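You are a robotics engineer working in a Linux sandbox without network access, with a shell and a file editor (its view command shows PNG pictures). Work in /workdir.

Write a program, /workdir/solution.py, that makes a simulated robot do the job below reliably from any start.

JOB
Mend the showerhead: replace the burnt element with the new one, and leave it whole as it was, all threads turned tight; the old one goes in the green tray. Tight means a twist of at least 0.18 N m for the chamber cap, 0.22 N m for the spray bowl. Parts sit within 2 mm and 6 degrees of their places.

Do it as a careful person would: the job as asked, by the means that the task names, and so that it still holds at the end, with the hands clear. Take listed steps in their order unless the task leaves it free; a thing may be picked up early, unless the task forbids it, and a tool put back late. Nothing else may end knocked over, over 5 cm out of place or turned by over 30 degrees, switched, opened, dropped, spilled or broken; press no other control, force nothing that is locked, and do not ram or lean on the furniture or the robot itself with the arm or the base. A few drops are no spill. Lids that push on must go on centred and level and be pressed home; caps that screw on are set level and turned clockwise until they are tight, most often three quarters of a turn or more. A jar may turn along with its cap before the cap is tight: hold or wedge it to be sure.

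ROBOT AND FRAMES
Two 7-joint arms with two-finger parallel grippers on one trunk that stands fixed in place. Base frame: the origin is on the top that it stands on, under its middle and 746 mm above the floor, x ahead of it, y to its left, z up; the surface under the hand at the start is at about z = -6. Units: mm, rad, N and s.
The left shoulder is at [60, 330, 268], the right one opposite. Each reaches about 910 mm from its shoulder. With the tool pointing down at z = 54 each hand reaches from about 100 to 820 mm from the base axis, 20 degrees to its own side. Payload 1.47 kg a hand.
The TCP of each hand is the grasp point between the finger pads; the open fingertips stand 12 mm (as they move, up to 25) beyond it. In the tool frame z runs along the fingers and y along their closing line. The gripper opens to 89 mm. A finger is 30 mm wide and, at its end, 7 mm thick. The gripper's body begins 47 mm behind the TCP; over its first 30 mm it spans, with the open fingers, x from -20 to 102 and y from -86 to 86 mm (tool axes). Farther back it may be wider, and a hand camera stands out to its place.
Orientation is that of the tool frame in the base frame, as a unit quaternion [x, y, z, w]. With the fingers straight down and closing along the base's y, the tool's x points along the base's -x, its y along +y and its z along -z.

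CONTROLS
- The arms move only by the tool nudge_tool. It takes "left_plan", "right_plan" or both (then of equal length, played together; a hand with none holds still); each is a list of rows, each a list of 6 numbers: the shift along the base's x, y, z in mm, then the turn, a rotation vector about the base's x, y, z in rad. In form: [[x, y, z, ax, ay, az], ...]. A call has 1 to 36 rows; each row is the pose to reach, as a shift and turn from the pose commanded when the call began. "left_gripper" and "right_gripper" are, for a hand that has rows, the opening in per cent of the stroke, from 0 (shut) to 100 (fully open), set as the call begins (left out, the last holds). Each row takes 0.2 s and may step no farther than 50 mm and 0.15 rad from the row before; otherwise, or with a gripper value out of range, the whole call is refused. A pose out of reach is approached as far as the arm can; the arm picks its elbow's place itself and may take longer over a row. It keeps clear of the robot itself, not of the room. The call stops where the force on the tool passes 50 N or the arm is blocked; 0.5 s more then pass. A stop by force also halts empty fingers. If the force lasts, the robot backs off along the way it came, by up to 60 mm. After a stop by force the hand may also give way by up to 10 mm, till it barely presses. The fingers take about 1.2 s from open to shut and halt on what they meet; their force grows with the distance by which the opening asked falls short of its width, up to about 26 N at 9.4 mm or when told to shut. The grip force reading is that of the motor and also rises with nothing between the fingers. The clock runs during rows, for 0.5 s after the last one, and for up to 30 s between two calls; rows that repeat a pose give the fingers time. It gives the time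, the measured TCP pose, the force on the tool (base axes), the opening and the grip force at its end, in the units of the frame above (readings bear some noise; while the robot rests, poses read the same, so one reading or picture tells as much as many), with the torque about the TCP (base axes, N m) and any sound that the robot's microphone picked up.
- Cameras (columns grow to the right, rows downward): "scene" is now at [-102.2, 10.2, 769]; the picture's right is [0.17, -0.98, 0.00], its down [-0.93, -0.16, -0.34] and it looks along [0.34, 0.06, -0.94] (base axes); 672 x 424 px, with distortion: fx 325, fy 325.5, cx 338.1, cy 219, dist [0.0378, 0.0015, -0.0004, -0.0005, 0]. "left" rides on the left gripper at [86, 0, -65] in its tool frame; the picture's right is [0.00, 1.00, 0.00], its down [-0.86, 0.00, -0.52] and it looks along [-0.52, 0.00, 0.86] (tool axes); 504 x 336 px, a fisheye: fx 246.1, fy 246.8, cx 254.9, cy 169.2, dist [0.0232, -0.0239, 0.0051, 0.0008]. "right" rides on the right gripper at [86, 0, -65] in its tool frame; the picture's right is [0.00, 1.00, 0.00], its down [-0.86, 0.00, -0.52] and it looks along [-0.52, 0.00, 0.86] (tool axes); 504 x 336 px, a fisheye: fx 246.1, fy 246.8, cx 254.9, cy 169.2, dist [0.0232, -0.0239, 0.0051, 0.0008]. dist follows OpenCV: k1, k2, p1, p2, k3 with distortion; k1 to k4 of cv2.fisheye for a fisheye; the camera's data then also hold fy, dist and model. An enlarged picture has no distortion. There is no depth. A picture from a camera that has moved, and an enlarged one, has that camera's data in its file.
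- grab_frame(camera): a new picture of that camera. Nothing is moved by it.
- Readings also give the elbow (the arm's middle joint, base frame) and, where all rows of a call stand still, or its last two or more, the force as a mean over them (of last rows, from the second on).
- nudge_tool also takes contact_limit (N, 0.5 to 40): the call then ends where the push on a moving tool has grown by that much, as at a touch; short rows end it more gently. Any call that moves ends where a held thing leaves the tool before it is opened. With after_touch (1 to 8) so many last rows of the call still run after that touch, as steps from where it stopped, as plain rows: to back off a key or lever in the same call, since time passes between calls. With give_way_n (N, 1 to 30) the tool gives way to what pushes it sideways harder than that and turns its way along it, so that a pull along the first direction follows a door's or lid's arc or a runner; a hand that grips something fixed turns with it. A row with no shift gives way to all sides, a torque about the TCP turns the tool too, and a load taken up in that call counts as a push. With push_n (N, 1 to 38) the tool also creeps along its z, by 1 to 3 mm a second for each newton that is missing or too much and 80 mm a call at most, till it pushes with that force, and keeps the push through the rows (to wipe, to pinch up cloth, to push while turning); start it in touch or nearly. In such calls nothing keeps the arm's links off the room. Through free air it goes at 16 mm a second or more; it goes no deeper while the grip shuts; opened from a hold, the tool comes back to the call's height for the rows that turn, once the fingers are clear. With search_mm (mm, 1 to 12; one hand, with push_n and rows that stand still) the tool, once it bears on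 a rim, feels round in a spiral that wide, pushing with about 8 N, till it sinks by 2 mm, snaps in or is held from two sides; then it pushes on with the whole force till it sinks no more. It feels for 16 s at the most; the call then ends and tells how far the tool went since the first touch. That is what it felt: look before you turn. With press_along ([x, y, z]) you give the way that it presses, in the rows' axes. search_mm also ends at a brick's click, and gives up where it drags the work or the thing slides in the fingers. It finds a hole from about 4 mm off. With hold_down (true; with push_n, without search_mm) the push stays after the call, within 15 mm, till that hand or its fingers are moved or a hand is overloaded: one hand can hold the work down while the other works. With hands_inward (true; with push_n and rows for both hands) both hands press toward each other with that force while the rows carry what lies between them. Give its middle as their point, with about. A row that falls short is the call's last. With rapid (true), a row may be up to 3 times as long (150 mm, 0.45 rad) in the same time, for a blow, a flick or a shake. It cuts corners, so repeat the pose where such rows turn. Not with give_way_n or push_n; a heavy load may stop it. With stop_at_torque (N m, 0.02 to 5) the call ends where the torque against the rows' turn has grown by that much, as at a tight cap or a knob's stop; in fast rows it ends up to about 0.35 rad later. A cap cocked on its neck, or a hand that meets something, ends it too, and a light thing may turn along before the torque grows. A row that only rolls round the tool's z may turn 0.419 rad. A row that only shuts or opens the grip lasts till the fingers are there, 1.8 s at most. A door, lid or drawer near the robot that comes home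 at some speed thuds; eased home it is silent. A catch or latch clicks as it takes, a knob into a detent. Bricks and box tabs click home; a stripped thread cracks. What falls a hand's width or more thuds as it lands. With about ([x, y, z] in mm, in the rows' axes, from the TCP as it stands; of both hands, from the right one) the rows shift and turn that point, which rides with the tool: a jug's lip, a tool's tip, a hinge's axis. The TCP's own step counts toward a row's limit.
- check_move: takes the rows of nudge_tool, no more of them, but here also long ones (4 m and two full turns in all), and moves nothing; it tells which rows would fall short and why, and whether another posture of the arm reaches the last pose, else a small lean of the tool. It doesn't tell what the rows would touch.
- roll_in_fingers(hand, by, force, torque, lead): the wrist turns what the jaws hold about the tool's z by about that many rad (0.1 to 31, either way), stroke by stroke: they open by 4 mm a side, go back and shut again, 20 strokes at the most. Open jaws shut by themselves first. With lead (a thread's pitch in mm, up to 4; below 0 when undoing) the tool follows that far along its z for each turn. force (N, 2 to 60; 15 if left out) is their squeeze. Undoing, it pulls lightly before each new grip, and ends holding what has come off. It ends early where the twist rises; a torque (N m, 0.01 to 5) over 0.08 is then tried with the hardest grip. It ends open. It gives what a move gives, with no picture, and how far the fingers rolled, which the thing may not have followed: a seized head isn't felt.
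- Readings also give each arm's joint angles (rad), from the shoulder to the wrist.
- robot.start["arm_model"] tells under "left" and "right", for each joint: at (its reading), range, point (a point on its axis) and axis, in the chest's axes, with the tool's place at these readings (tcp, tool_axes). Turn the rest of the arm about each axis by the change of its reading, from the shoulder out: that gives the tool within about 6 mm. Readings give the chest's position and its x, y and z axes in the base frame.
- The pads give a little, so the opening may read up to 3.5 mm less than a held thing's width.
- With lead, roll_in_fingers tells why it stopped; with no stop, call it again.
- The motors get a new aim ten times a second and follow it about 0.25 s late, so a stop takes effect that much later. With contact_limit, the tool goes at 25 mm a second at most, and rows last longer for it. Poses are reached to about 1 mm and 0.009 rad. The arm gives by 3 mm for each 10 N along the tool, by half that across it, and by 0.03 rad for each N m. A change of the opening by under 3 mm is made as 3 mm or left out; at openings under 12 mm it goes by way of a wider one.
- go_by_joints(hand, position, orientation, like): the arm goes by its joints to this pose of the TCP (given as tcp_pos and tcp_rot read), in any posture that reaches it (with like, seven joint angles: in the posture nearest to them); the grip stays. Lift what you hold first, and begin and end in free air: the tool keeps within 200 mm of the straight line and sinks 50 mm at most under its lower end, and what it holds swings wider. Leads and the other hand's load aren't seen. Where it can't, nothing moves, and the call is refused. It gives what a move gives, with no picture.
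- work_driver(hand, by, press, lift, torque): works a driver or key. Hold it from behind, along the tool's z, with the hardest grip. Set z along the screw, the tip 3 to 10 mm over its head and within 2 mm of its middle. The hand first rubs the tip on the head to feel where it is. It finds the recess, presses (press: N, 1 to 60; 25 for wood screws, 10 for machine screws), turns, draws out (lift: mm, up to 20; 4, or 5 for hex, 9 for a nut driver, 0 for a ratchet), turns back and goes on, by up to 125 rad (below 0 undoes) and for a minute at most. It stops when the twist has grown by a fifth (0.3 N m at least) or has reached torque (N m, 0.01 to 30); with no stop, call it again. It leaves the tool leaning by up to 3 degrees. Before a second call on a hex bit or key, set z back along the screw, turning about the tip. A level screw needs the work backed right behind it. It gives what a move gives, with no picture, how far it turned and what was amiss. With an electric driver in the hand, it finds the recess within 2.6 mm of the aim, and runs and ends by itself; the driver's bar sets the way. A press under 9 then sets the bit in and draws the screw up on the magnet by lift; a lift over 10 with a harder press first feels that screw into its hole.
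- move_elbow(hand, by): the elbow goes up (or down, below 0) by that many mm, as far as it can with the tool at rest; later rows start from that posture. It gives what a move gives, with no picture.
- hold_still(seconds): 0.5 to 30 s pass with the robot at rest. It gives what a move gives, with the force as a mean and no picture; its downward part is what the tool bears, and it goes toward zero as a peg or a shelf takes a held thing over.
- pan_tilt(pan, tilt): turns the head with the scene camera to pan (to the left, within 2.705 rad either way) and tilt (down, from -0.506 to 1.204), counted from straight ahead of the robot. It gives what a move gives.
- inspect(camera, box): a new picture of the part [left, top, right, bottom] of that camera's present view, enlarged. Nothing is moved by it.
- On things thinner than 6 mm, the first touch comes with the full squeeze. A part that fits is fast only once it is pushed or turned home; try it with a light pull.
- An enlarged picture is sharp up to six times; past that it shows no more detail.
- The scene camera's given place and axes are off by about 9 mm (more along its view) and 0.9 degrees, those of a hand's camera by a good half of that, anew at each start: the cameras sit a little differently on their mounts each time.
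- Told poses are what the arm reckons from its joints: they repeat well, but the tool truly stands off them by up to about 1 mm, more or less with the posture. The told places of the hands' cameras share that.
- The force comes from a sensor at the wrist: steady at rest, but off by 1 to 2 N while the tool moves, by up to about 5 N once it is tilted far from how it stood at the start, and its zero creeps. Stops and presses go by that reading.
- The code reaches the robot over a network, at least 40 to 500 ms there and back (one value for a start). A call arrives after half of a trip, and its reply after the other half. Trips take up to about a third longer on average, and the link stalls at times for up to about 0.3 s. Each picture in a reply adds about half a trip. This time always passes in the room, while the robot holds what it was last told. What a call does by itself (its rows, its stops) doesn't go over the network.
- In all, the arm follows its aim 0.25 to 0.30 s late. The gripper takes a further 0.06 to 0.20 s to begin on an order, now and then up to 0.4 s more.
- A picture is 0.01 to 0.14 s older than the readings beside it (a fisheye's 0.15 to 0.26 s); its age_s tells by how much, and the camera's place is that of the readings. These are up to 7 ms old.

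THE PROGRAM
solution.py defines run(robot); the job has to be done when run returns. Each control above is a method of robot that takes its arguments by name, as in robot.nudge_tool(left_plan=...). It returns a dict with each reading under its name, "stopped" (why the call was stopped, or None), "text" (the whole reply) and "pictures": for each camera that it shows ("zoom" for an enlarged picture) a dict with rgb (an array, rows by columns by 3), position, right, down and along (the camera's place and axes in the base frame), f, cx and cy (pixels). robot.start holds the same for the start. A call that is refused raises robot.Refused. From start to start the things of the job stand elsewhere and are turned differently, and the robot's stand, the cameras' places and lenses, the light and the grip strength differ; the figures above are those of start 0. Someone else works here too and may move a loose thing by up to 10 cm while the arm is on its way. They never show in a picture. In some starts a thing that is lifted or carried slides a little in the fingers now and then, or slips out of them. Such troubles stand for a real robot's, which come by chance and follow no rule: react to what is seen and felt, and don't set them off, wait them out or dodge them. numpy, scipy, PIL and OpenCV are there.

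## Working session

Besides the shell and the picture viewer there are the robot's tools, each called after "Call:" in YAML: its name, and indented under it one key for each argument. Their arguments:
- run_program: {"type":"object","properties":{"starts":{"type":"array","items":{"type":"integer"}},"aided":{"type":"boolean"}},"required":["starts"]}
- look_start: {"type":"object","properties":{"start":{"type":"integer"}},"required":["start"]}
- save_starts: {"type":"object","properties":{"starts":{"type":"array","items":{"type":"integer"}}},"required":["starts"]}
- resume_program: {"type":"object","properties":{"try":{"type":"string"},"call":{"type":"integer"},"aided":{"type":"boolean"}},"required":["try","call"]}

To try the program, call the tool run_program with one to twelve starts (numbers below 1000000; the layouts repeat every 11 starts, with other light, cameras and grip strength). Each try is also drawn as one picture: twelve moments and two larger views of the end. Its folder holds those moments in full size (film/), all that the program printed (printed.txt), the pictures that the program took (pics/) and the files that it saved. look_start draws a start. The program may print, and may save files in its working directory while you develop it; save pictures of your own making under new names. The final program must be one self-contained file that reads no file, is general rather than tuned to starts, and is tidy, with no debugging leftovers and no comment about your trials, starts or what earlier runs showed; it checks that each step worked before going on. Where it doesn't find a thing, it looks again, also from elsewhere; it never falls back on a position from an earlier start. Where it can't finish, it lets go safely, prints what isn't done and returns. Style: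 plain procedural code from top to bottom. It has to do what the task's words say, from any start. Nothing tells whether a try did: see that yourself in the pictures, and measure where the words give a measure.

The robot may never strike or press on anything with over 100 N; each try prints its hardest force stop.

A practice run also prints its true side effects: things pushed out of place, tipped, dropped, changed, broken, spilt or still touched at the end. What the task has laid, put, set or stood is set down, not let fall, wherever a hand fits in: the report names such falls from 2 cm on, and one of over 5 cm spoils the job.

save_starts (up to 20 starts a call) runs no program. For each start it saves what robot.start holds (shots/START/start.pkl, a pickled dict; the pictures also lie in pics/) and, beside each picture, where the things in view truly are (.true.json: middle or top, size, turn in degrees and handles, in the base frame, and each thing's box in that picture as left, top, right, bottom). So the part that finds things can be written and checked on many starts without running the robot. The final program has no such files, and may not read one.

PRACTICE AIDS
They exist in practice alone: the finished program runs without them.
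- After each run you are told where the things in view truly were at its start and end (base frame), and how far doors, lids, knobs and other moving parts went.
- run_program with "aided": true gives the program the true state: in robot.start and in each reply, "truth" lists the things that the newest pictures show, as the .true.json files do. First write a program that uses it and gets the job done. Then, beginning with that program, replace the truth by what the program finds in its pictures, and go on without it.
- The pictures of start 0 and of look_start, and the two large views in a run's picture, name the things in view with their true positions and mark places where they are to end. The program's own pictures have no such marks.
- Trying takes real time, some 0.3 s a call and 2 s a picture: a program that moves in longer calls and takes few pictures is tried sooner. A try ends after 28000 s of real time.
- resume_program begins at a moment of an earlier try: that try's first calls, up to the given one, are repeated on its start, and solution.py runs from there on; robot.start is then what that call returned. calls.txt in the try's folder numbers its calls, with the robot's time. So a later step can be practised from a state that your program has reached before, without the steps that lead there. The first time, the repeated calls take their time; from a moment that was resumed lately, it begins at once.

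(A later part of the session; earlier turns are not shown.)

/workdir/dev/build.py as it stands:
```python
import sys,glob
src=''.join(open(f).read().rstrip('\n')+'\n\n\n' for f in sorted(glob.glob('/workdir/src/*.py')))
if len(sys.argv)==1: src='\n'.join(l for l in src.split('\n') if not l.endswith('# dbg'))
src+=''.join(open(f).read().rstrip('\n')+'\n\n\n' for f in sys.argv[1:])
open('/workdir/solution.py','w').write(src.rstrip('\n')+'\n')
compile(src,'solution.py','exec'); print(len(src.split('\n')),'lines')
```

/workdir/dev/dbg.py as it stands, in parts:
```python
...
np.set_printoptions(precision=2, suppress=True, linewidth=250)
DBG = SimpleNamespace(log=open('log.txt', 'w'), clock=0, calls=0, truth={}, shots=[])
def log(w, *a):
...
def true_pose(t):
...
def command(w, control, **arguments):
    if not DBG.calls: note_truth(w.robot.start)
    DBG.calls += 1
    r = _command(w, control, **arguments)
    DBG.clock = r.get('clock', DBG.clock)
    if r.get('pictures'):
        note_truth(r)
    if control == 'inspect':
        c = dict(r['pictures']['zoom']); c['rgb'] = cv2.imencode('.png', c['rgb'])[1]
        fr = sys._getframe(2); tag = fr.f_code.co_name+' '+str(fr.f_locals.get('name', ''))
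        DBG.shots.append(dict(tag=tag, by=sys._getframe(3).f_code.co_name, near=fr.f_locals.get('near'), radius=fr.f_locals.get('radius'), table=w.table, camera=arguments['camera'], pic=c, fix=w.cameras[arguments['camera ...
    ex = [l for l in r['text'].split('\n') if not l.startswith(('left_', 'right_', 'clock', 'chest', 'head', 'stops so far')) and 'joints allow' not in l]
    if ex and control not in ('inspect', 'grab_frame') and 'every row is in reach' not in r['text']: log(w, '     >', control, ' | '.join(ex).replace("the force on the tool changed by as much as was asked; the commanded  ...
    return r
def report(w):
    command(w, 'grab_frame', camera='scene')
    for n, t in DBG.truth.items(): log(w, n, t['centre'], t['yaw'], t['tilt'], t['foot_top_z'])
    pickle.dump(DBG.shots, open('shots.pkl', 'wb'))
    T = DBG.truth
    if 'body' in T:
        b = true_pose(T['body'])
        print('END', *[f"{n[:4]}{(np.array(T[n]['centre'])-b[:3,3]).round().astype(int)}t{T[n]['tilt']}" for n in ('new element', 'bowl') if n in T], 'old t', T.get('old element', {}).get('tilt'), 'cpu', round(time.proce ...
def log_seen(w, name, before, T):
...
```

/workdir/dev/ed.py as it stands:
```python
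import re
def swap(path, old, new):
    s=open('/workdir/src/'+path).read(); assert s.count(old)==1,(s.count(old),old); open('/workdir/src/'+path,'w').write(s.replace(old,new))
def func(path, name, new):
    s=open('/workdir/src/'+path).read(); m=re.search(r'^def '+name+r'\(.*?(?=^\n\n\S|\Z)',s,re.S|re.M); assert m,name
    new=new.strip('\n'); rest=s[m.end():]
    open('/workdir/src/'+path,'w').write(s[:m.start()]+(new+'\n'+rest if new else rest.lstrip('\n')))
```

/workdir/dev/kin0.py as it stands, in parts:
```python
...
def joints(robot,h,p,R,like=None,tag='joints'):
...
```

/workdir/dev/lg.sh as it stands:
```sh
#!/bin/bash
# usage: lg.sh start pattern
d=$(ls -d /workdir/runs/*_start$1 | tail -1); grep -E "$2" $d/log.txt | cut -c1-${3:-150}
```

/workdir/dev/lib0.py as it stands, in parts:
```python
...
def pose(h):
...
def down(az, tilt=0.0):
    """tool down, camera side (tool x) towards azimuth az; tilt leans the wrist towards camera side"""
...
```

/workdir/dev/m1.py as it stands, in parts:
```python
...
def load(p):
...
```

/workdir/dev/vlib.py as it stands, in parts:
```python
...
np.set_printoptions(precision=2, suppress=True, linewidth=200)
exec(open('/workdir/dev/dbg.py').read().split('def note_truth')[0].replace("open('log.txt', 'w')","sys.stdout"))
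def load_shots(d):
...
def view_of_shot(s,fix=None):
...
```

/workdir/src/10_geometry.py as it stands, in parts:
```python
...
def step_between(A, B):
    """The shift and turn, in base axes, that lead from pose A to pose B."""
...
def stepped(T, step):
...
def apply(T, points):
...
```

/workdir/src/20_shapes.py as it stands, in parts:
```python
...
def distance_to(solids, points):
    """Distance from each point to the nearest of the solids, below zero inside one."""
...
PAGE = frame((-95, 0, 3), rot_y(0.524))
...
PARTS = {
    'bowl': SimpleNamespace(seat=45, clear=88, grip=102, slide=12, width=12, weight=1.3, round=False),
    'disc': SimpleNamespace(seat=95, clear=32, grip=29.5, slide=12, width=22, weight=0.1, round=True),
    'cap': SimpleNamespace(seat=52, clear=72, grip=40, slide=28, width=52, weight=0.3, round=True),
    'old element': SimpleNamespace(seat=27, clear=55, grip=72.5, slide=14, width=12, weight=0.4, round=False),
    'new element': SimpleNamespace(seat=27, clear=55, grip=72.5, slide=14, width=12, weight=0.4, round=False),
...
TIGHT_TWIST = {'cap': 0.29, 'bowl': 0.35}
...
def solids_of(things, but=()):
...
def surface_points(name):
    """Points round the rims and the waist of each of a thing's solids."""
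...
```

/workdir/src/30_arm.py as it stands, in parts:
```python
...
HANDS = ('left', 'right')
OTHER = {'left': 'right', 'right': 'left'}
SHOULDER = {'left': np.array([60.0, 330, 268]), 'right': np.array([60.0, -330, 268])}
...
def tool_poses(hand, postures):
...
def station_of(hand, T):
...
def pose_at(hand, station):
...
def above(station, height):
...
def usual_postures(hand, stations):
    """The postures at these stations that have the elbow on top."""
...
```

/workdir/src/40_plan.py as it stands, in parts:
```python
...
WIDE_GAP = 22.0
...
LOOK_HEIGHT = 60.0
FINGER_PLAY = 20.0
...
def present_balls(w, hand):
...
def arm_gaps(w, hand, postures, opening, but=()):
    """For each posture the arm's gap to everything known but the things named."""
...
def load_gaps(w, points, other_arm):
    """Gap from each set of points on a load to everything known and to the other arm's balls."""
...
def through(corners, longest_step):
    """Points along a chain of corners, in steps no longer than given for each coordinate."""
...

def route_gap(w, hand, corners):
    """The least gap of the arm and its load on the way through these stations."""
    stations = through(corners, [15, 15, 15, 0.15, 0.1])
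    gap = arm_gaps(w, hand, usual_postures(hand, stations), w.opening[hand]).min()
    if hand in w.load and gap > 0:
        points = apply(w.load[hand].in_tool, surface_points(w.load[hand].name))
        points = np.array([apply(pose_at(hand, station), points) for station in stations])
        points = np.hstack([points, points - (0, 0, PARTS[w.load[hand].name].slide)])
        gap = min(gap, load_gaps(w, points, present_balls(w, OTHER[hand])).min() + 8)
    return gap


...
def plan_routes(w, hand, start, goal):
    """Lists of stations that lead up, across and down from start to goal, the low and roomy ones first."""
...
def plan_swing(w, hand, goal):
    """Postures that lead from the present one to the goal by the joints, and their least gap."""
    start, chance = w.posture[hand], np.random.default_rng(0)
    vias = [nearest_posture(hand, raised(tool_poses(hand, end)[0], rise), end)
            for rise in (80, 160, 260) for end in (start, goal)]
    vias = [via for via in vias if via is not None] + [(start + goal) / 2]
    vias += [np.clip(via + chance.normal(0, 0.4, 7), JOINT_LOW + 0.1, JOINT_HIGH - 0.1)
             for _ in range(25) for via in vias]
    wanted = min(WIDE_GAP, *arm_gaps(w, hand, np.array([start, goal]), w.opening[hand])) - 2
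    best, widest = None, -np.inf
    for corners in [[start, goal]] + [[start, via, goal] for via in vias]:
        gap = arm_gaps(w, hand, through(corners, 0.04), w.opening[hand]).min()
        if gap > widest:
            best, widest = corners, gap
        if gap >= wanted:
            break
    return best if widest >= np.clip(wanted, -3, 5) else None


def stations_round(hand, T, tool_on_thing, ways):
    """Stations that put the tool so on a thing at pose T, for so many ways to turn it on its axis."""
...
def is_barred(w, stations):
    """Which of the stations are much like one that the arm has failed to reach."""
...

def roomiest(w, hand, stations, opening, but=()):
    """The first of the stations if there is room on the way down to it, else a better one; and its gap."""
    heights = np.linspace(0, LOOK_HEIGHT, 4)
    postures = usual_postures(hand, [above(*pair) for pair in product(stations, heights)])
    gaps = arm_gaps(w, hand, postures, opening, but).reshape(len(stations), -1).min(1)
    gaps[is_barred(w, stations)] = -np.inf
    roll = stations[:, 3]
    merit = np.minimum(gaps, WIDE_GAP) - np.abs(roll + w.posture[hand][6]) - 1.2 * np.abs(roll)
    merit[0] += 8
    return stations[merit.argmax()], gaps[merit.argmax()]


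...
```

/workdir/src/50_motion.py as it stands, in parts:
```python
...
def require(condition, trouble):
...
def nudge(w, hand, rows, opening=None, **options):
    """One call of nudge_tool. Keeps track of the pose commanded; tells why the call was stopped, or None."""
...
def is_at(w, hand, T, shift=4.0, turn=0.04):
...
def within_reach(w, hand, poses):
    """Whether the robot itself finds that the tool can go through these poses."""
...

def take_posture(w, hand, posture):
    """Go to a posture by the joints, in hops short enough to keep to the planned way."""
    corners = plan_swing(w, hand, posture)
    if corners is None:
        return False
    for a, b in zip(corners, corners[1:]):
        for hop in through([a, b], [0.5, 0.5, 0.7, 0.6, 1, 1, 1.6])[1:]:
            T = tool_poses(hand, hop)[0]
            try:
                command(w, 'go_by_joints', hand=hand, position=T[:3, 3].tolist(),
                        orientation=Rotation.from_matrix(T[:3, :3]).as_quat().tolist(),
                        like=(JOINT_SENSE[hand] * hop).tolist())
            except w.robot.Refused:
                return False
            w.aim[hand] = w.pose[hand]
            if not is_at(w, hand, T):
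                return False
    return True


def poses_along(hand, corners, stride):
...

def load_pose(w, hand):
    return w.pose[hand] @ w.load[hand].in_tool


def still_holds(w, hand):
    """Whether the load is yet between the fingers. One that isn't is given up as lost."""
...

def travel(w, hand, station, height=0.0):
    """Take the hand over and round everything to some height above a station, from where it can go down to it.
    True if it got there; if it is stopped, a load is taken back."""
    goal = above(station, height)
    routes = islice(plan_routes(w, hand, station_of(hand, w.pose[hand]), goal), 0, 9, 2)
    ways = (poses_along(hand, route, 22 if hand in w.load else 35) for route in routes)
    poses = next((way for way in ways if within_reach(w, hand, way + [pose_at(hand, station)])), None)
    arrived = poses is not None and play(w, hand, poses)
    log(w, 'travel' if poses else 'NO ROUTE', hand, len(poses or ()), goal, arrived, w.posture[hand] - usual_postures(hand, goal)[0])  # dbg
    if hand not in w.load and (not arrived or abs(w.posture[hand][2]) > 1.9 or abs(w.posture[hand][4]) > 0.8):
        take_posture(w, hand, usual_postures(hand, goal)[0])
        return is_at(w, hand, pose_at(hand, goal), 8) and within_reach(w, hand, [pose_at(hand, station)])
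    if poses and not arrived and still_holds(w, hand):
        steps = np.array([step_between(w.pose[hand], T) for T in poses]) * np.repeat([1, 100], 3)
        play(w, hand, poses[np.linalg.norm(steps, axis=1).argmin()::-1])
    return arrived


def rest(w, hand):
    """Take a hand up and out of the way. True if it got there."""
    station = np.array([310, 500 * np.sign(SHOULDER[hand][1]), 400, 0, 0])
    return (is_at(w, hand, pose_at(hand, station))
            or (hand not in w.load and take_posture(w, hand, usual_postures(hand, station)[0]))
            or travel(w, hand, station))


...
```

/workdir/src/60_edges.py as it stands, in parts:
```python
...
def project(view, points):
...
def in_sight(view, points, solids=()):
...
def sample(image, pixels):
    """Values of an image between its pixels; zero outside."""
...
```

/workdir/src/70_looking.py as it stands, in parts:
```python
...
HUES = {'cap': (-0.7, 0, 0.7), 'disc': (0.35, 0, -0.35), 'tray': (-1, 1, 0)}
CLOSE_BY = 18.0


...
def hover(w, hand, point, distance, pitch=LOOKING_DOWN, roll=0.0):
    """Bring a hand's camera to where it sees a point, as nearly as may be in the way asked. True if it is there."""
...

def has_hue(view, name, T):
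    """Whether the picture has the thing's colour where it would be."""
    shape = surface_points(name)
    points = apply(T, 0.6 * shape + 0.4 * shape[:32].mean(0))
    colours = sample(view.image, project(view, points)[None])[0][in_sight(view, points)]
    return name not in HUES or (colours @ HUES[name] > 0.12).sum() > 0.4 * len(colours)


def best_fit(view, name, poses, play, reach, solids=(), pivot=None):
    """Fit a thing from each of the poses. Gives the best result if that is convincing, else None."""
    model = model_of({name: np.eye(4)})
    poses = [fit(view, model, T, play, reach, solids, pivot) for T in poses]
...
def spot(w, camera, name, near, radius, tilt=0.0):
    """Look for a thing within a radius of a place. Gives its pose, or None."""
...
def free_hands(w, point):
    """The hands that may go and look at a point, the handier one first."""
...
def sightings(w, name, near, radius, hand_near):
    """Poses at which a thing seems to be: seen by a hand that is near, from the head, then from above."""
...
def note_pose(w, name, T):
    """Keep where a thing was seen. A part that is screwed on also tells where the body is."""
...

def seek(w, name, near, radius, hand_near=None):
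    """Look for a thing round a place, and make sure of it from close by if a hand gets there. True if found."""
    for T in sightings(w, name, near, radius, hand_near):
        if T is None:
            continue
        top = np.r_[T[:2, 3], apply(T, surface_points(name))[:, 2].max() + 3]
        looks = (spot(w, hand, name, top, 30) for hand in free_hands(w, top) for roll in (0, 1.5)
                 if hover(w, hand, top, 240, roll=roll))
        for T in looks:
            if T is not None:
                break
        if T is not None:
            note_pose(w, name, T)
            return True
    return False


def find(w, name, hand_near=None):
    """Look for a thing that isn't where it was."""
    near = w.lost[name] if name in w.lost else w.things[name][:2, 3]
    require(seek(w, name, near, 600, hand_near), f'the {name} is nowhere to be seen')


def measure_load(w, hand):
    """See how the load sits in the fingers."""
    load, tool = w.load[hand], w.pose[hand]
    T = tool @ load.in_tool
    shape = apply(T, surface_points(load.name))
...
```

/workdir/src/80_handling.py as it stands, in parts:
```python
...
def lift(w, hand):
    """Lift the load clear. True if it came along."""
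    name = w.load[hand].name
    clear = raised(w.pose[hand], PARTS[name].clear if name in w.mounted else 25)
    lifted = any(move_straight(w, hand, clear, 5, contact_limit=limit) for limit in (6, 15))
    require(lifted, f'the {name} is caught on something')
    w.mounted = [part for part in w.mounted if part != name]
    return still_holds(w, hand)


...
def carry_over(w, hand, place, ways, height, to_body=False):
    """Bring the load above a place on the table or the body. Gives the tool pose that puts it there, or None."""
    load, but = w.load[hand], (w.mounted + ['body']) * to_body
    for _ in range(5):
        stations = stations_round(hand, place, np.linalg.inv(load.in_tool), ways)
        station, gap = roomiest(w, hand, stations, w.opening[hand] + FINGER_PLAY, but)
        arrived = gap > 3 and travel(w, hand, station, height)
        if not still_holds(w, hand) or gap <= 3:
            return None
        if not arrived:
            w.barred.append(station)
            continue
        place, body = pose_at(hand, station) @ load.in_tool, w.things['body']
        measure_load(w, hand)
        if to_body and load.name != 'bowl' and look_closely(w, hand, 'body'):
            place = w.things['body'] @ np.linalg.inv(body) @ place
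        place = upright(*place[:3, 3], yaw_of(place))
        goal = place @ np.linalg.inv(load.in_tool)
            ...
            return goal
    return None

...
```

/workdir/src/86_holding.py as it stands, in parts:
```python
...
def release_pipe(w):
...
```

View /tmp/v.png

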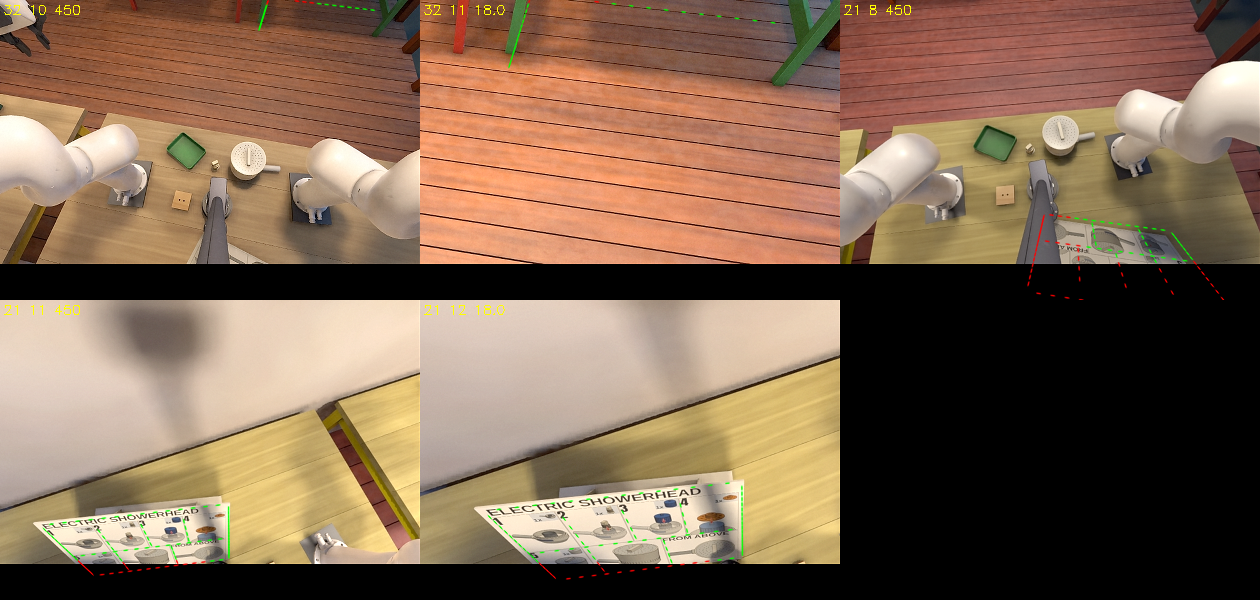

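```bash
cd /workdir && cat > /tmp/e.py <<'EOF'
exec(open('/workdir/dev/ed.py').read())
func('70_looking.py', 'has_hue', '''
def has_hue(view, name, T):
    """Whether the picture has the thing's colours where it would be."""
    if name == 'leaflet':
        orange, blue = sample(view.image, project(view, apply(T @ PAGE, PRINTED_DISC_AND_CAP))[None])[0]
        return (orange - blue) @ HUES['disc'] > 0.2
    shape = surface_points(name)
    points = apply(T, 0.6 * shape + 0.4 * shape[:32].mean(0))
    colours = sample(view.image, project(view, points)[None])[0][in_sight(view, points)]
    return name not in HUES or (colours @ HUES[name] > 0.12).sum() > 0.4 * len(colours)
''')
swap('70_looking.py', "CLOSE_BY = 18.0\n", "PRINTED_DISC_AND_CAP = [(0, -150, 198), (0, -54, 208)]\nCLOSE_BY = 18.0\n")
func('70_looking.py', 'seek', '''
def seek(w, name, near, radius, hand_near=None):
    """Look for a thing round a place, and make sure of it from close by. True if found."""
    for sighting in sightings(w, name, near, radius, hand_near):
        if sighting is None:
            continue
        top = np.r_[sighting[:2, 3], apply(sighting, surface_points(name))[:, 2].max() + 3]
        for hand, roll in product(free_hands(w, top), (0, 1.5)):
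            T = spot(w, hand, name, top, 30) if hover(w, hand, top, 240, roll=roll) else None
            if T is not None:
                note_pose(w, name, T)
                return True
    return False
''')
func('70_looking.py', 'find', '''
def find(w, name, hand_near=None):
    """Look for a thing that isn't where it was, if need be with both hands."""
    near = w.lost[name] if name in w.lost else w.things[name][:2, 3]
    found = seek(w, name, near, 0 if w.holder else 600, hand_near)
    if not found and w.holder:
        release_pipe(w)
        found = seek(w, name, near, 600)
    require(found, f'the {name} is nowhere to be seen')
''')
func('50_motion.py', 'play', '''
def play(w, hand, corners, **options):
    """Lead the tool through these poses. True if it got to the last one."""
    poses = []
    for A, B in zip([w.aim[hand]] + corners, corners):
        step = step_between(A, B)
        count = 1 + int(max(np.linalg.norm(step[:3]) / 41, np.linalg.norm(step[3:]) / 0.124))
        poses += [stepped(A, step * (i + 1) / count) for i in range(count)]
    for first in range(0, len(poses), 22):
        batch = poses[first:first + 22]
        stopped = nudge(w, hand, [step_between(w.aim[hand], T) for T in batch], **options)
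        if stopped or not is_at(w, hand, batch[-1], 8, 0.025):
            return False
    return True
''')
func('40_plan.py', 'roomiest', '''
def roomiest(w, hand, stations, opening, but=(), favour_first=0):
    """The station with room on the way down to it that takes the least rolling, and its gap."""
    heights = np.linspace(0, LOOK_HEIGHT, 4)
    postures = usual_postures(hand, [above(*pair) for pair in product(stations, heights)])
    gaps = arm_gaps(w, hand, postures, opening, but).reshape(len(stations), -1).min(1)
    gaps[is_barred(w, stations)] = -np.inf
    roll = stations[:, 3]
    merit = np.minimum(gaps, WIDE_GAP) - np.abs(roll + w.posture[hand][6]) - 1.2 * np.abs(roll)
    merit[0] += favour_first
    return stations[merit.argmax()], gaps[merit.argmax()]
''')
swap('80_handling.py', "roomiest(w, hand, stations, w.opening[hand] + FINGER_PLAY, but)", "roomiest(w, hand, stations, w.opening[hand] + FINGER_PLAY, but, 15 * (attempt > 0 or ways > 2))")
swap('80_handling.py', """    for _ in range(5):
        stations = stations_round(hand, place, np.linalg.inv(load.in_tool), ways)
""", """    for attempt in range(5):
        stations = stations_round(hand, place, np.linalg.inv(load.in_tool), ways)
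        if to_body and load.name in TIGHT_TWIST:
            stations = stations[(w.site.hold.rolls[0] < stations[:, 3]) & (stations[:, 3] < w.site.hold.rolls[1])]
        favour = 15 if attempt or (to_body and load.name == 'bowl') else 0
""")
swap('80_handling.py', "15 * (attempt > 0 or ways > 2)", "favour")
EOF
python3 /tmp/e.py; cat > /tmp/t.py <<'EOF'
exec(open('/workdir/dev/vlib.py').read())
for d in sorted(glob.glob('runs/02[89]_*')):
    S=load_shots(d)
    for s in [s for s in S if s['tag']=='spot leaflet' and s['doubt']<5][-1:]:
        v=view_of_shot(s); T=S[-1]['things']['leaflet']
        o,b=sample(v.image, project(v, apply(T @ PAGE, PRINTED_DISC_AND_CAP))[None])[0]
        print(d[-2:], round(float((o-b)@HUES['disc']),2), step_between(true_pose(S[-1]['truth']['leaflet']),T)[[0,1,5]], end='; ')
EOF
python3 /tmp/t.py; echo; cat runs/029*/log.txt | grep -E 'travel.*True' | sed 's/.*True//' | tr -d '[]' | awk '{m=0; for(i=1;i<=7;i++){a=$i<0?-$i:$i; if(i!=1&&i!=3&&a>m)m=a}; h[int(m*5)]++} END{for(k in h) print k/5, h[k]}' | sort -n | paste -sd';'; grep -E 'NO ROUTE|travel.*False|out of reach' runs/029*/log.txt | cut -c14-16,24-200 | head -20
```

```text
20 0.26 [ 1.87 -5.33 -0.02]; 21 0.23 [-2.23 -0.32  0.02]; 27 0.25 [ 0.12 -1.97 -0.03]; 28 0.26 [-0.62  1.8  -0.  ]; 29 0.28 [-0.65 -1.62 -0.01]; 20 0.26 [ 1.68 -5.98 -0.02]; 28 0.28 [0.49 1.43 0.  ]; 29 0.27 [-0.92 -1.55 -0.01]; 30 0.32 [-1.32 -1.94 -0.01]; 31 0.33 [-1.08 -1.5   0.  ]; 32 0.0 [1052.25 -247.63    0.23]; 
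0 60;0.2 27;0.4 30;0.6 20;0.8 33;1 5;1.2 2;1.6 1;1.8 1;2.2 1;3 2;3.2 2
t20t:103  144.8 NO ROUTE left 0 [ 230.26 -410.43  209.78   -0.26    0.35] False [ 0.75 -0.38 -0.96  0.43  0.37  0.21 -0.24]
t20t:236  353.8 NO ROUTE right 0 [ 182.16 -177.7   174.35    2.21    0.  ] False [-2.14  0.2   0.89 -0.23  0.7  -0.1   4.46]
t28t:193  312.1 NO ROUTE right 0 [195.66 118.13 141.59  -2.65   0.  ] False [-2.18  0.78  1.98  0.69 -1.    0.15 -4.23]
t28t:297  495.9 NO ROUTE right 0 [196.15 119.41 143.9    1.86  -0.  ] False [ 0.55 -0.27 -0.62  0.47 -0.17 -0.22  3.23]
t28t:363  617.5 NO ROUTE right 0 [150.65 -77.05  79.09   2.31   0.  ] False [ 0.53  0.55 -0.49 -0.76  0.08  0.24  4.63]
t28t:393  658.3 NO ROUTE right 0 [269.62 -31.08 151.59  -0.96   0.  ] False [ 0.2   0.31  0.12 -0.39 -0.02  0.08 -2.81]
t29t:180  277.8 NO ROUTE right 0 [142.67  53.35  89.1   -1.36   0.  ] False [-1.38  0.7   1.44 -0.45 -0.77  0.47 -2.85]
t29t:229  365.7 NO ROUTE right 0 [ 82.27 128.81  99.7    0.05   0.  ] False [-0.8  -0.01  0.54 -0.17 -0.09  0.2  -0.35]
t29t:229  365.7 NO ROUTE right 0 [ 82.27 128.81  99.7    0.45   0.  ] False [-0.8  -0.01  0.54 -0.17 -0.09  0.2   0.04]
t29t:229  365.7 NO ROUTE right 0 [ 82.27 128.81  99.7   -0.34   0.  ] False [-0.8  -0.01  0.54 -0.17 -0.09  0.2  -0.74]
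t29t:283  446.8 NO ROUTE right 0 [218.27 131.96 147.8   -2.68   0.3 ] False [ 0.46 -0.83 -0.51  1.04 -0.12 -0.7  -4.06]
t29t:373  599.2 NO ROUTE right 0 [ 307.12 -186.85  151.7    -0.52    0.  ] False [ 1.25  0.69 -0.56 -0.7   0.09  0.04 -2.63]
t29t:393  618.0 NO ROUTE right 0 [219.48 128.87 224.6    1.98  -0.  ] False [-0.74 -0.53  0.03  0.85  0.   -0.32  2.5 ]
t30t: 87  152.6 NO ROUTE right 0 [105.81 140.79 200.91  -1.44   0.  ] False [-2.09 -0.6   0.01 -0.02  0.01  0.62 -1.45]
t30t:188  338.7 NO ROUTE right 0 [ 255.95 -267.78  166.      2.84    0.  ] False [-0.7   1.16  1.87 -0.9  -0.18 -0.03  2.22]
t31t: 97  142.1 NO ROUTE left 0 [ 230.85 -409.18  217.12   -0.26    0.35] False [ 0.75 -0.39 -0.96  0.43  0.36  0.2  -0.23]
t31t:109  154.5 NO ROUTE left 0 [  22.78 -177.93  168.43   -0.35    0.35] False [ 0.78 -0.72  1.44 -0.27 -0.07  1.17 -0.34]
t31t:112  159.8 NO ROUTE left 0 [  22.78 -177.93  168.43   -0.35    0.35] False [ 0.68 -0.58  0.51  0.1  -0.03  1.29 -0.16]
t31t:245  386.2 NO ROUTE right 0 [ 155.48 -150.4   149.31   -2.68    0.  ] False [-0.65  0.57  0.3  -0.12  0.19 -0.45 -4.49]
t31t:330  536.4 NO ROUTE right 0 [ 229.66 -469.34  129.81   -0.01    0.  ] False [-1.12 -0.77 -0.26 -0.1  -0.06  0.6  -0.64]
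```

```bash
cd /workdir && sed -i "s/@ HUES\['disc'\] > 0.2$/@ HUES['disc'] > 0.12/" src/70_looking.py; grep -h 'check_move' runs/029*/log.txt | sed 's/.*check_move//; s/[0-9.]\+/N/g; s/\(N, \)\+//g' | cut -c1-170 | sort | uniq -c | sort -rn | head -12; dev/lg.sh 29 '.' 330 | awk '$1>=369 && $1<=373' | grep -v settle | head -3
```

```text
     36  right hand would fall short: row N (row N: joint N at its end (N is at the shoulder); short by N mm and N rad; another posture of the arm reaches the last pose)
     31  right hand would fall short: row N (row N: the arm would meet the robot's body; short by N mm and N rad; another posture of the arm reaches the last pose)
      7  left hand would fall short: row N (row N: the arm would meet the robot's body; short by N mm and N rad; another posture of the arm reaches the last pose)
      1  right hand would fall short: row N (row N: the arm would meet the other arm; short by N mm and N rad; no clear posture reaches the last pose from here; it does with the 
369  599.2      > check_move right hand would fall short: row 32, 33, 34, 35 (row 32: joint 2, 7 at its end (1 is at the shoulder); short by 4.0 mm and 1.536 rad; another posture of the arm reaches the last pose)
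370  599.2      > check_move right hand would fall short: row 32, 33, 34, 35 (row 32: joint 2, 7 at its end (1 is at the shoulder); short by 9.0 mm and 1.484 rad; another posture of the arm reaches the last pose)
371  599.2      > check_move right hand would fall short: row 33, 34, 35, 36 (row 33: joint 2, 7 at its end (1 is at the shoulder); short by 3.0 mm and 1.553 rad; another posture of the arm reaches the last pose)
```

```bash
cd /workdir && cat > /tmp/e.py <<'EOF'
exec(open('/workdir/dev/ed.py').read())
func('40_plan.py', 'route_gap', '''
def passing_gap(w, hand, postures):
    """The least gap of the arm and its load, which may slide down in the fingers, in these postures."""
    gap = arm_gaps(w, hand, postures, w.opening[hand]).min()
    if hand in w.load and gap > 0:
        points = apply(w.load[hand].in_tool, surface_points(w.load[hand].name))
        points = np.array([apply(T, points) for T in tool_poses(hand, postures)])
        points = np.hstack([points, points - (0, 0, PARTS[w.load[hand].name].slide)])
        least = min(load_gaps(w, points, present_balls(w, OTHER[hand])).min(), points[..., 2].min() - w.table)
        gap = min(gap, least + 8)
    return gap


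def route_gap(w, hand, corners):
    return passing_gap(w, hand, usual_postures(hand, through(corners, [15, 15, 15, 0.15, 0.1])))
''')
swap('40_plan.py', "    wanted = min(WIDE_GAP, *arm_gaps(w, hand, np.array([start, goal]), w.opening[hand])) - 2\n", "    wanted = min(WIDE_GAP, passing_gap(w, hand, np.array([start, goal]))) - 2\n")
swap('40_plan.py', "        gap = arm_gaps(w, hand, through(corners, 0.04), w.opening[hand]).min()\n", "        gap = passing_gap(w, hand, through(corners, 0.04))\n")
swap('40_plan.py', "    return best if widest >= np.clip(wanted, -3, 5) else None\n", "    return best if widest >= np.clip(wanted, -3, 10 if hand in w.load else 5) else None\n")
swap('80_handling.py', "PARTS[name].clear if name in w.mounted else 25)", "PARTS[name].clear if name in w.mounted else PARTS[name].slide + 12)")
s=open('/workdir/src/50_motion.py').read()
a=s.index('def load_pose'); b=s.index('def travel')
blk=s[a:b]; s=s[:a]+s[b:]
s=s.replace('def take_posture',blk+'def take_posture')
open('/workdir/src/50_motion.py','w').write(s)
swap('50_motion.py', "    corners = plan_swing(w, hand, posture)\n", "    corners, loaded = plan_swing(w, hand, posture), hand in w.load\n")
swap('50_motion.py', "            if not is_at(w, hand, T):\n", "            if still_holds(w, hand) != loaded or not is_at(w, hand, T):\n")
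func('50_motion.py', 'travel', '''
def follow_route(w, hand, goal, then):
    """Take the hand over and round everything to a station, if it can go on from there to the pose given.
    True if it got there; if it is stopped, it goes back the way it came."""
    loaded = hand in w.load
    for route in islice(plan_routes(w, hand, station_of(hand, w.pose[hand]), goal), 0, 5, 2):
        poses = poses_along(hand, route, 22 if loaded else 35)
        if within_reach(w, hand, poses + [then]):
            arrived = play(w, hand, poses)
            log(w, 'travel', hand, len(poses), goal, arrived)  # dbg
            if still_holds(w, hand) == loaded and not arrived:
                steps = np.array([step_between(w.pose[hand], T) for T in poses]) * np.repeat([1, 100], 3)
                play(w, hand, poses[np.linalg.norm(steps, axis=1).argmin()::-1])
            return arrived
    log(w, 'NO ROUTE', hand, goal)  # dbg
    return False


def travel(w, hand, station, height=0.0):
    """Take the hand, elbow on top, to some height above a station to which it can go down. True if it got there."""
    goal, below, loaded = above(station, height), pose_at(hand, station), hand in w.load
    posture = usual_postures(hand, goal)[0]
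    # Over a long roll the arm would swing its elbow far aside, so that is rather made by the joints.
    arrived = abs(posture[6] - w.posture[hand][6]) < 2 and follow_route(w, hand, goal, below)
    if arrived and abs(posture[6] - w.posture[hand][6]) < 0.7 and abs(w.posture[hand][2]) < 1.9:
        return True
    if still_holds(w, hand) == loaded and take_posture(w, hand, posture):
        log(w, 'swing', hand, loaded, goal)  # dbg
        return not height or within_reach(w, hand, [below])
    return still_holds(w, hand) == loaded and follow_route(w, hand, goal, below)
''')
func('50_motion.py', 'rest', '''
def rest(w, hand):
    """Take a hand up and out of the way. True if it got there."""
    station = np.array([310, 500 * np.sign(SHOULDER[hand][1]), 400, 0, 0])
    return (is_at(w, hand, pose_at(hand, station)) or take_posture(w, hand, usual_postures(hand, station)[0])
            or travel(w, hand, station))
''')
EOF
python3 /tmp/e.py
python3 - <<'EOF'
s=open('/workdir/dev/dbg.py').read()
s=s.replace("""    if r.get('pictures'):
""","""    if control in ('nudge_tool', 'go_by_joints') and 'leaflet' in w.things:
        for h in HANDS:
            c, rad = present_balls(w, h); g = (distance_to(solids_of({'leaflet': w.things['leaflet']}), c)-rad)[0]
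            DBG.near = min(DBG.near, (round(g.min()), int(g.argmin()), DBG.calls)); DBG.low = min(DBG.low, (round((c[0, :13, 2]-rad[:13]).min()), DBG.calls))
    if r.get('pictures'):
""").replace("shots=[])","shots=[], near=(999,), low=(999,))").replace("'cpu', round","DBG.near, DBG.low, 'cpu', round")
open('/workdir/dev/dbg.py','w').write(s)
EOF
python3 dev/build.py dev/dbg.py
```

```text
1925 lines
```

Call:
run_program:
  starts: [32,33,34,35,36,37,40]
  aided: true

```text
start 32: the program ran to its end; ended at 788 s after 473 calls; force stops 0; side effects: none; picture: runs/030_start32/film.png
truly, at the start (base frame, mm): showerhead body middle [147.0, -132.0, 23.0], turned 90.0 degrees; new element middle [140.0, 18.0, 23.0], turned 32.0 degrees; spray bowl middle [147.0, -93.0, 81.0], turned 90.0 degrees; green tray top [193.0, 136.0, -4.0], turned 55.0 degrees; tray middle [193.0, 136.0, 6.0], turned 55.0 degrees
truly, at the end (base frame, mm): showerhead body middle [148.0, -131.0, 23.0], turned 90.0 degrees; spray bowl middle [148.0, -93.0, 81.0], turned 95.0 degrees; burnt element middle [195.0, 133.0, 10.0], turned -57.0 degrees; green tray top [193.0, 136.0, -4.0], turned 55.0 degrees
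SLID cap [-0.28 -0.49 16.9 ] 1 375.7
SLID cap [-1.15  0.46  3.42] 1 377.3
The showerhead is mended.
END new [ 1  0 58]t0 bowl[ 0  0 89]t0 old t 95 (24, 21, 381) (70, 264) cpu 35

start 33: the program ran to its end; ended at 860 s after 424 calls; force stops 1, the hardest at 73 N; side effects: none; picture: runs/030_start33/film.png
truly, at the start (base frame, mm): showerhead body middle [184.0, 90.0, 27.0], turned -102.0 degrees; new element middle [287.0, 79.0, 27.0], turned -155.0 degrees; spray bowl middle [176.0, 53.0, 85.0], turned -102.0 degrees; green tray top [107.0, -146.0, 0.0], turned -124.0 degrees; showerhead leaflet middle [458.0, 41.0, 128.0], turned -102.0 degrees; small wooden block middle [236.0, -103.0, 3.0], turned -97.0 degrees; tray middle [107.0, -146.0, 10.0], turned -124.0 degrees
truly, at the end (base frame, mm): showerhead body middle [183.0, 90.0, 27.0], turned -102.0 degrees; new element middle [283.0, 89.0, 10.0], turned 74.0 degrees; baffle disc middle [280.0, -6.0, 4.0], turned -67.0 degrees; chamber cap middle [70.0, 129.0, 23.0], turned 68.0 degrees; spray bowl middle [312.0, -247.0, 40.0], turned 113.0 degrees; burnt element middle [104.0, -141.0, 14.0], turned -108.0 degrees; green tray top [107.0, -138.0, 0.0], turned -126.0 degrees
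Stopped: the new element is nowhere to be seen.
Not done: plug in the new element, screw the chamber cap tight, put back the baffle disc, screw the spray bowl tight.
END new [108  37  14]t95 bowl[ 137 -299   44]t0 old t 95 (26, 21, 130) (176, 51) cpu 54

start 34: the program ran to its end; ended at 958 s after 523 calls; force stops 0; side effects: none; picture: runs/030_start34/film.png
truly, at the start (base frame, mm): showerhead body middle [159.0, 169.0, 30.0], turned -87.0 degrees; new element middle [149.0, -9.0, 30.0], turned -130.0 degrees; spray bowl middle [162.0, 130.0, 88.0], turned -87.0 degrees; green tray top [42.0, -146.0, 3.0], turned -136.0 degrees; showerhead leaflet middle [465.0, 109.0, 131.0], turned -105.0 degrees; small wooden block middle [224.0, -88.0, 6.0], turned -97.0 degrees
truly, at the end (base frame, mm): showerhead body middle [159.0, 170.0, 30.0], turned -87.0 degrees; new element middle [161.0, 132.0, 57.0], turned -86.0 degrees; spray bowl middle [161.0, 131.0, 88.0], turned -84.0 degrees; burnt element middle [40.0, -142.0, 17.0], turned 112.0 degrees; green tray top [42.0, -146.0, 3.0], turned -136.0 degrees
The showerhead is mended.
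END new [ 0  0 58]t0 bowl[ 0 -1 89]t0 old t 95 (43, 21, 449) (152, 253) cpu 33

start 35: the program ran to its end; ended at 863 s after 470 calls; force stops 0; side effects: none; picture: runs/030_start35/film.png
truly, at the start (base frame, mm): showerhead body middle [137.0, 131.0, 21.0], turned -102.0 degrees; new element middle [341.0, -84.0, 21.0], turned 23.0 degrees; spray bowl middle [129.0, 94.0, 80.0], turned -102.0 degrees; green tray top [60.0, -163.0, -6.0], turned -120.0 degrees; showerhead leaflet middle [439.0, 200.0, 123.0], turned -97.0 degrees; small wooden block middle [233.0, -58.0, -3.0], turned -92.0 degrees
truly, at the end (base frame, mm): showerhead body middle [136.0, 132.0, 21.0], turned -102.0 degrees; new element middle [128.0, 95.0, 48.0], turned 77.0 degrees; spray bowl middle [128.0, 95.0, 80.0], turned -101.0 degrees; burnt element middle [58.0, -163.0, 9.0], turned 103.0 degrees; green tray top [59.0, -162.0, -6.0], turned -121.0 degrees
The showerhead is mended.
END new [ 0  1 58]t0 bowl[ 0  1 90]t0 old t 95 (29, 22, 217) (105, 282) cpu 37

start 36: the program ran to its end; ended at 975 s after 467 calls; force stops 0; side effects: none; picture: runs/030_start36/film.png
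truly, at the start (base frame, mm): showerhead body middle [125.0, 134.0, 28.0], turned -89.0 degrees; new element middle [141.0, -9.0, 28.0], turned -161.0 degrees; spray bowl middle [126.0, 96.0, 86.0], turned -89.0 degrees; green tray top [8.0, -147.0, 1.0], turned -94.0 degrees; showerhead leaflet middle [460.0, 124.0, 129.0], turned -100.0 degrees; small wooden block middle [204.0, -76.0, 4.0], turned -96.0 degrees
truly, at the end (base frame, mm): showerhead body middle [124.0, 134.0, 28.0], turned -89.0 degrees; spray bowl middle [124.0, 95.0, 86.0], turned -86.0 degrees; burnt element middle [1.0, -145.0, 15.0], turned 107.0 degrees; green tray top [5.0, -140.0, 1.0], turned -96.0 degrees
SLID new element [ 5.42 -0.83 -4.73] 1 572.6
The showerhead is mended.
END new [ 0  0 58]t0 bowl[-1 -1 89]t0 old t 95 (21, 21, 383) (104, 251) cpu 32

start 37: the program ran to its end; ended at 917 s after 510 calls; force stops 0; side effects: none; picture: runs/030_start37/film.png
truly, at the start (base frame, mm): showerhead body middle [223.0, 275.0, 24.0], turned -137.0 degrees; new element middle [370.0, -56.0, 24.0], turned -91.0 degrees; spray bowl middle [194.0, 249.0, 82.0], turned -137.0 degrees; green tray top [139.0, -124.0, -3.0], turned -92.0 degrees; showerhead leaflet middle [484.0, 226.0, 125.0], turned -95.0 degrees; small wooden block middle [246.0, 11.0, 0.0], turned -96.0 degrees
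truly, at the end (base frame, mm): showerhead body middle [222.0, 276.0, 24.0], turned -137.0 degrees; new element middle [194.0, 250.0, 51.0], turned -137.0 degrees; spray bowl middle [194.0, 250.0, 82.0], turned -134.0 degrees; burnt element middle [147.0, -128.0, 11.0], turned 132.0 degrees; green tray top [142.0, -127.0, -3.0], turned -94.0 degrees
The showerhead is mended.
END new [ 0  0 58]t0 bowl[ 0  0 89]t0 old t 95 (49, 13, 313) (173, 70) cpu 44

start 40: the program ran to its end; ended at 1189 s after 635 calls; force stops 12, the hardest at 125 N; side effects: none; picture: runs/030_start40/film.png
truly, at the start (base frame, mm): showerhead body middle [165.0, 142.0, 24.0], turned -52.0 degrees; new element middle [104.0, -15.0, 24.0], turned 155.0 degrees; spray bowl middle [189.0, 111.0, 82.0], turned -52.0 degrees; green tray top [74.0, -152.0, -3.0], turned -104.0 degrees; showerhead leaflet middle [388.0, 128.0, 125.0], turned -88.0 degrees; small wooden block middle [213.0, -25.0, 0.0], turned -88.0 degrees
truly, at the end (base frame, mm): showerhead body middle [200.0, 181.0, 24.0], turned -83.0 degrees; new element middle [205.0, 143.0, 51.0], turned 96.0 degrees; baffle disc middle [205.0, 143.0, 96.0], turned -15.0 degrees; chamber cap middle [205.0, 143.0, 72.0], turned -98.0 degrees; spray bowl middle [322.0, -372.0, 37.0], turned -112.0 degrees; burnt element middle [72.0, -149.0, 11.0], turned 97.0 degrees; green tray top [73.0, -147.0, -3.0], turned -106.0 degrees
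The bowl slipped out of the right hand.
SLIP at [ 291. -128.  144.] now [322.0, -372.0, 37.0] tilt 163 760.5
Stopped: the bowl is nowhere to be seen.
Not done: screw the spray bowl tight.
END new [ 0  0 58]t0 bowl[ 117 -515   44]t163 old t 95 (17, 25, 299) (129, 257) cpu 64
```

```bash
cd /workdir; for s in 33 40; do echo == $s; dev/lg.sh $s 'passed its limit|blocked|heard|left the tool' 200 | sed 's/(the readings are from after the stop)//'; done; n=$(dev/lg.sh 33 'passed its limit' | head -1 | awk '{print $1}'); dev/lg.sh 33 '.' 170 | awk -v n=$n '$1>=n-8 && $1<=n+6' | grep -v settle | cut -c1-4,11-
```

```text
== 33
368  738.4      > go_by_joints stopped (right hand): the force on the tool passed its limit at 73 N ; the commanded pose is now the measured one
== 40
383  758.6      > nudge_tool heard: thud | stopped in row 11 (right hand): the held thing left the tool; the commanded pose is now the measured one
521  980.0      > nudge_tool stopped in row 17 (right hand): the force on the tool passed its limit at 52 N ; the commanded pose is now the measured one
524  988.1      > go_by_joints stopped (right hand): the force on the tool passed its limit at 125 N ; the commanded pose is now the measured one
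537 1008.9      > go_by_joints stopped (left hand): the force on the tool passed its limit at 107 N ; the commanded pose is now the measured one
538 1010.2      > go_by_joints stopped (left hand): the force on the tool passed its limit at 88 N ; the commanded pose is now the measured one
604 1142.0      > nudge_tool stopped in row 15 (left hand): the force on the tool passed its limit at 53 N ; the commanded pose is now the measured one
608 1150.5      > go_by_joints stopped (left hand): the force on the tool passed its limit at 96 N ; the commanded pose is now the measured one
613 1156.0      > nudge_tool stopped in row 4 (left hand): the force on the tool passed its limit at 58 N ; the commanded pose is now the measured one
615 1158.4      > go_by_joints stopped (left hand): the force on the tool passed its limit at 67 N ; the commanded pose is now the measured one
617 1160.3      > nudge_tool stopped in row 4 (left hand): the force on the tool passed its limit at 99 N ; the commanded pose is now the measured one
620 1163.7      > nudge_tool stopped in row 4 (left hand): the force on the tool passed its limit at 72 N ; the commanded pose is now the measured one
622 1166.1      > go_by_joints stopped (left hand): the force on the tool passed its limit at 62 N ; the commanded pose is now the measured one
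624 1168.0      > nudge_tool stopped in row 4 (left hand): the force on the tool passed its limit at 88 N ; the commanded pose is now the measured one
363  swing right False [264.66 339.47 381.21  -0.1    0.35]
364  spot right new element [287.33 478.16] 210 [0.24 0.24 0.14 0.14]
366  travel right 17 [631.69  54.16 381.21  -0.2    0.35] True
367  spot right new element [687.33  78.16] 210 [0.21 0.13 0.   0.  ]
368       > go_by_joints stopped (right hand): the force on the tool passed its limit at 73 N (the readings are from after the stop); the commanded pose is now the 
370  travel right 19 [ 310. -500.  400.    0.    0.] True
372  travel left 18 [631.93 101.66 381.26  -0.05   0.35] True
373  spot left new element [687.33  78.16] 210 [0. 0. 0. 0.]
```

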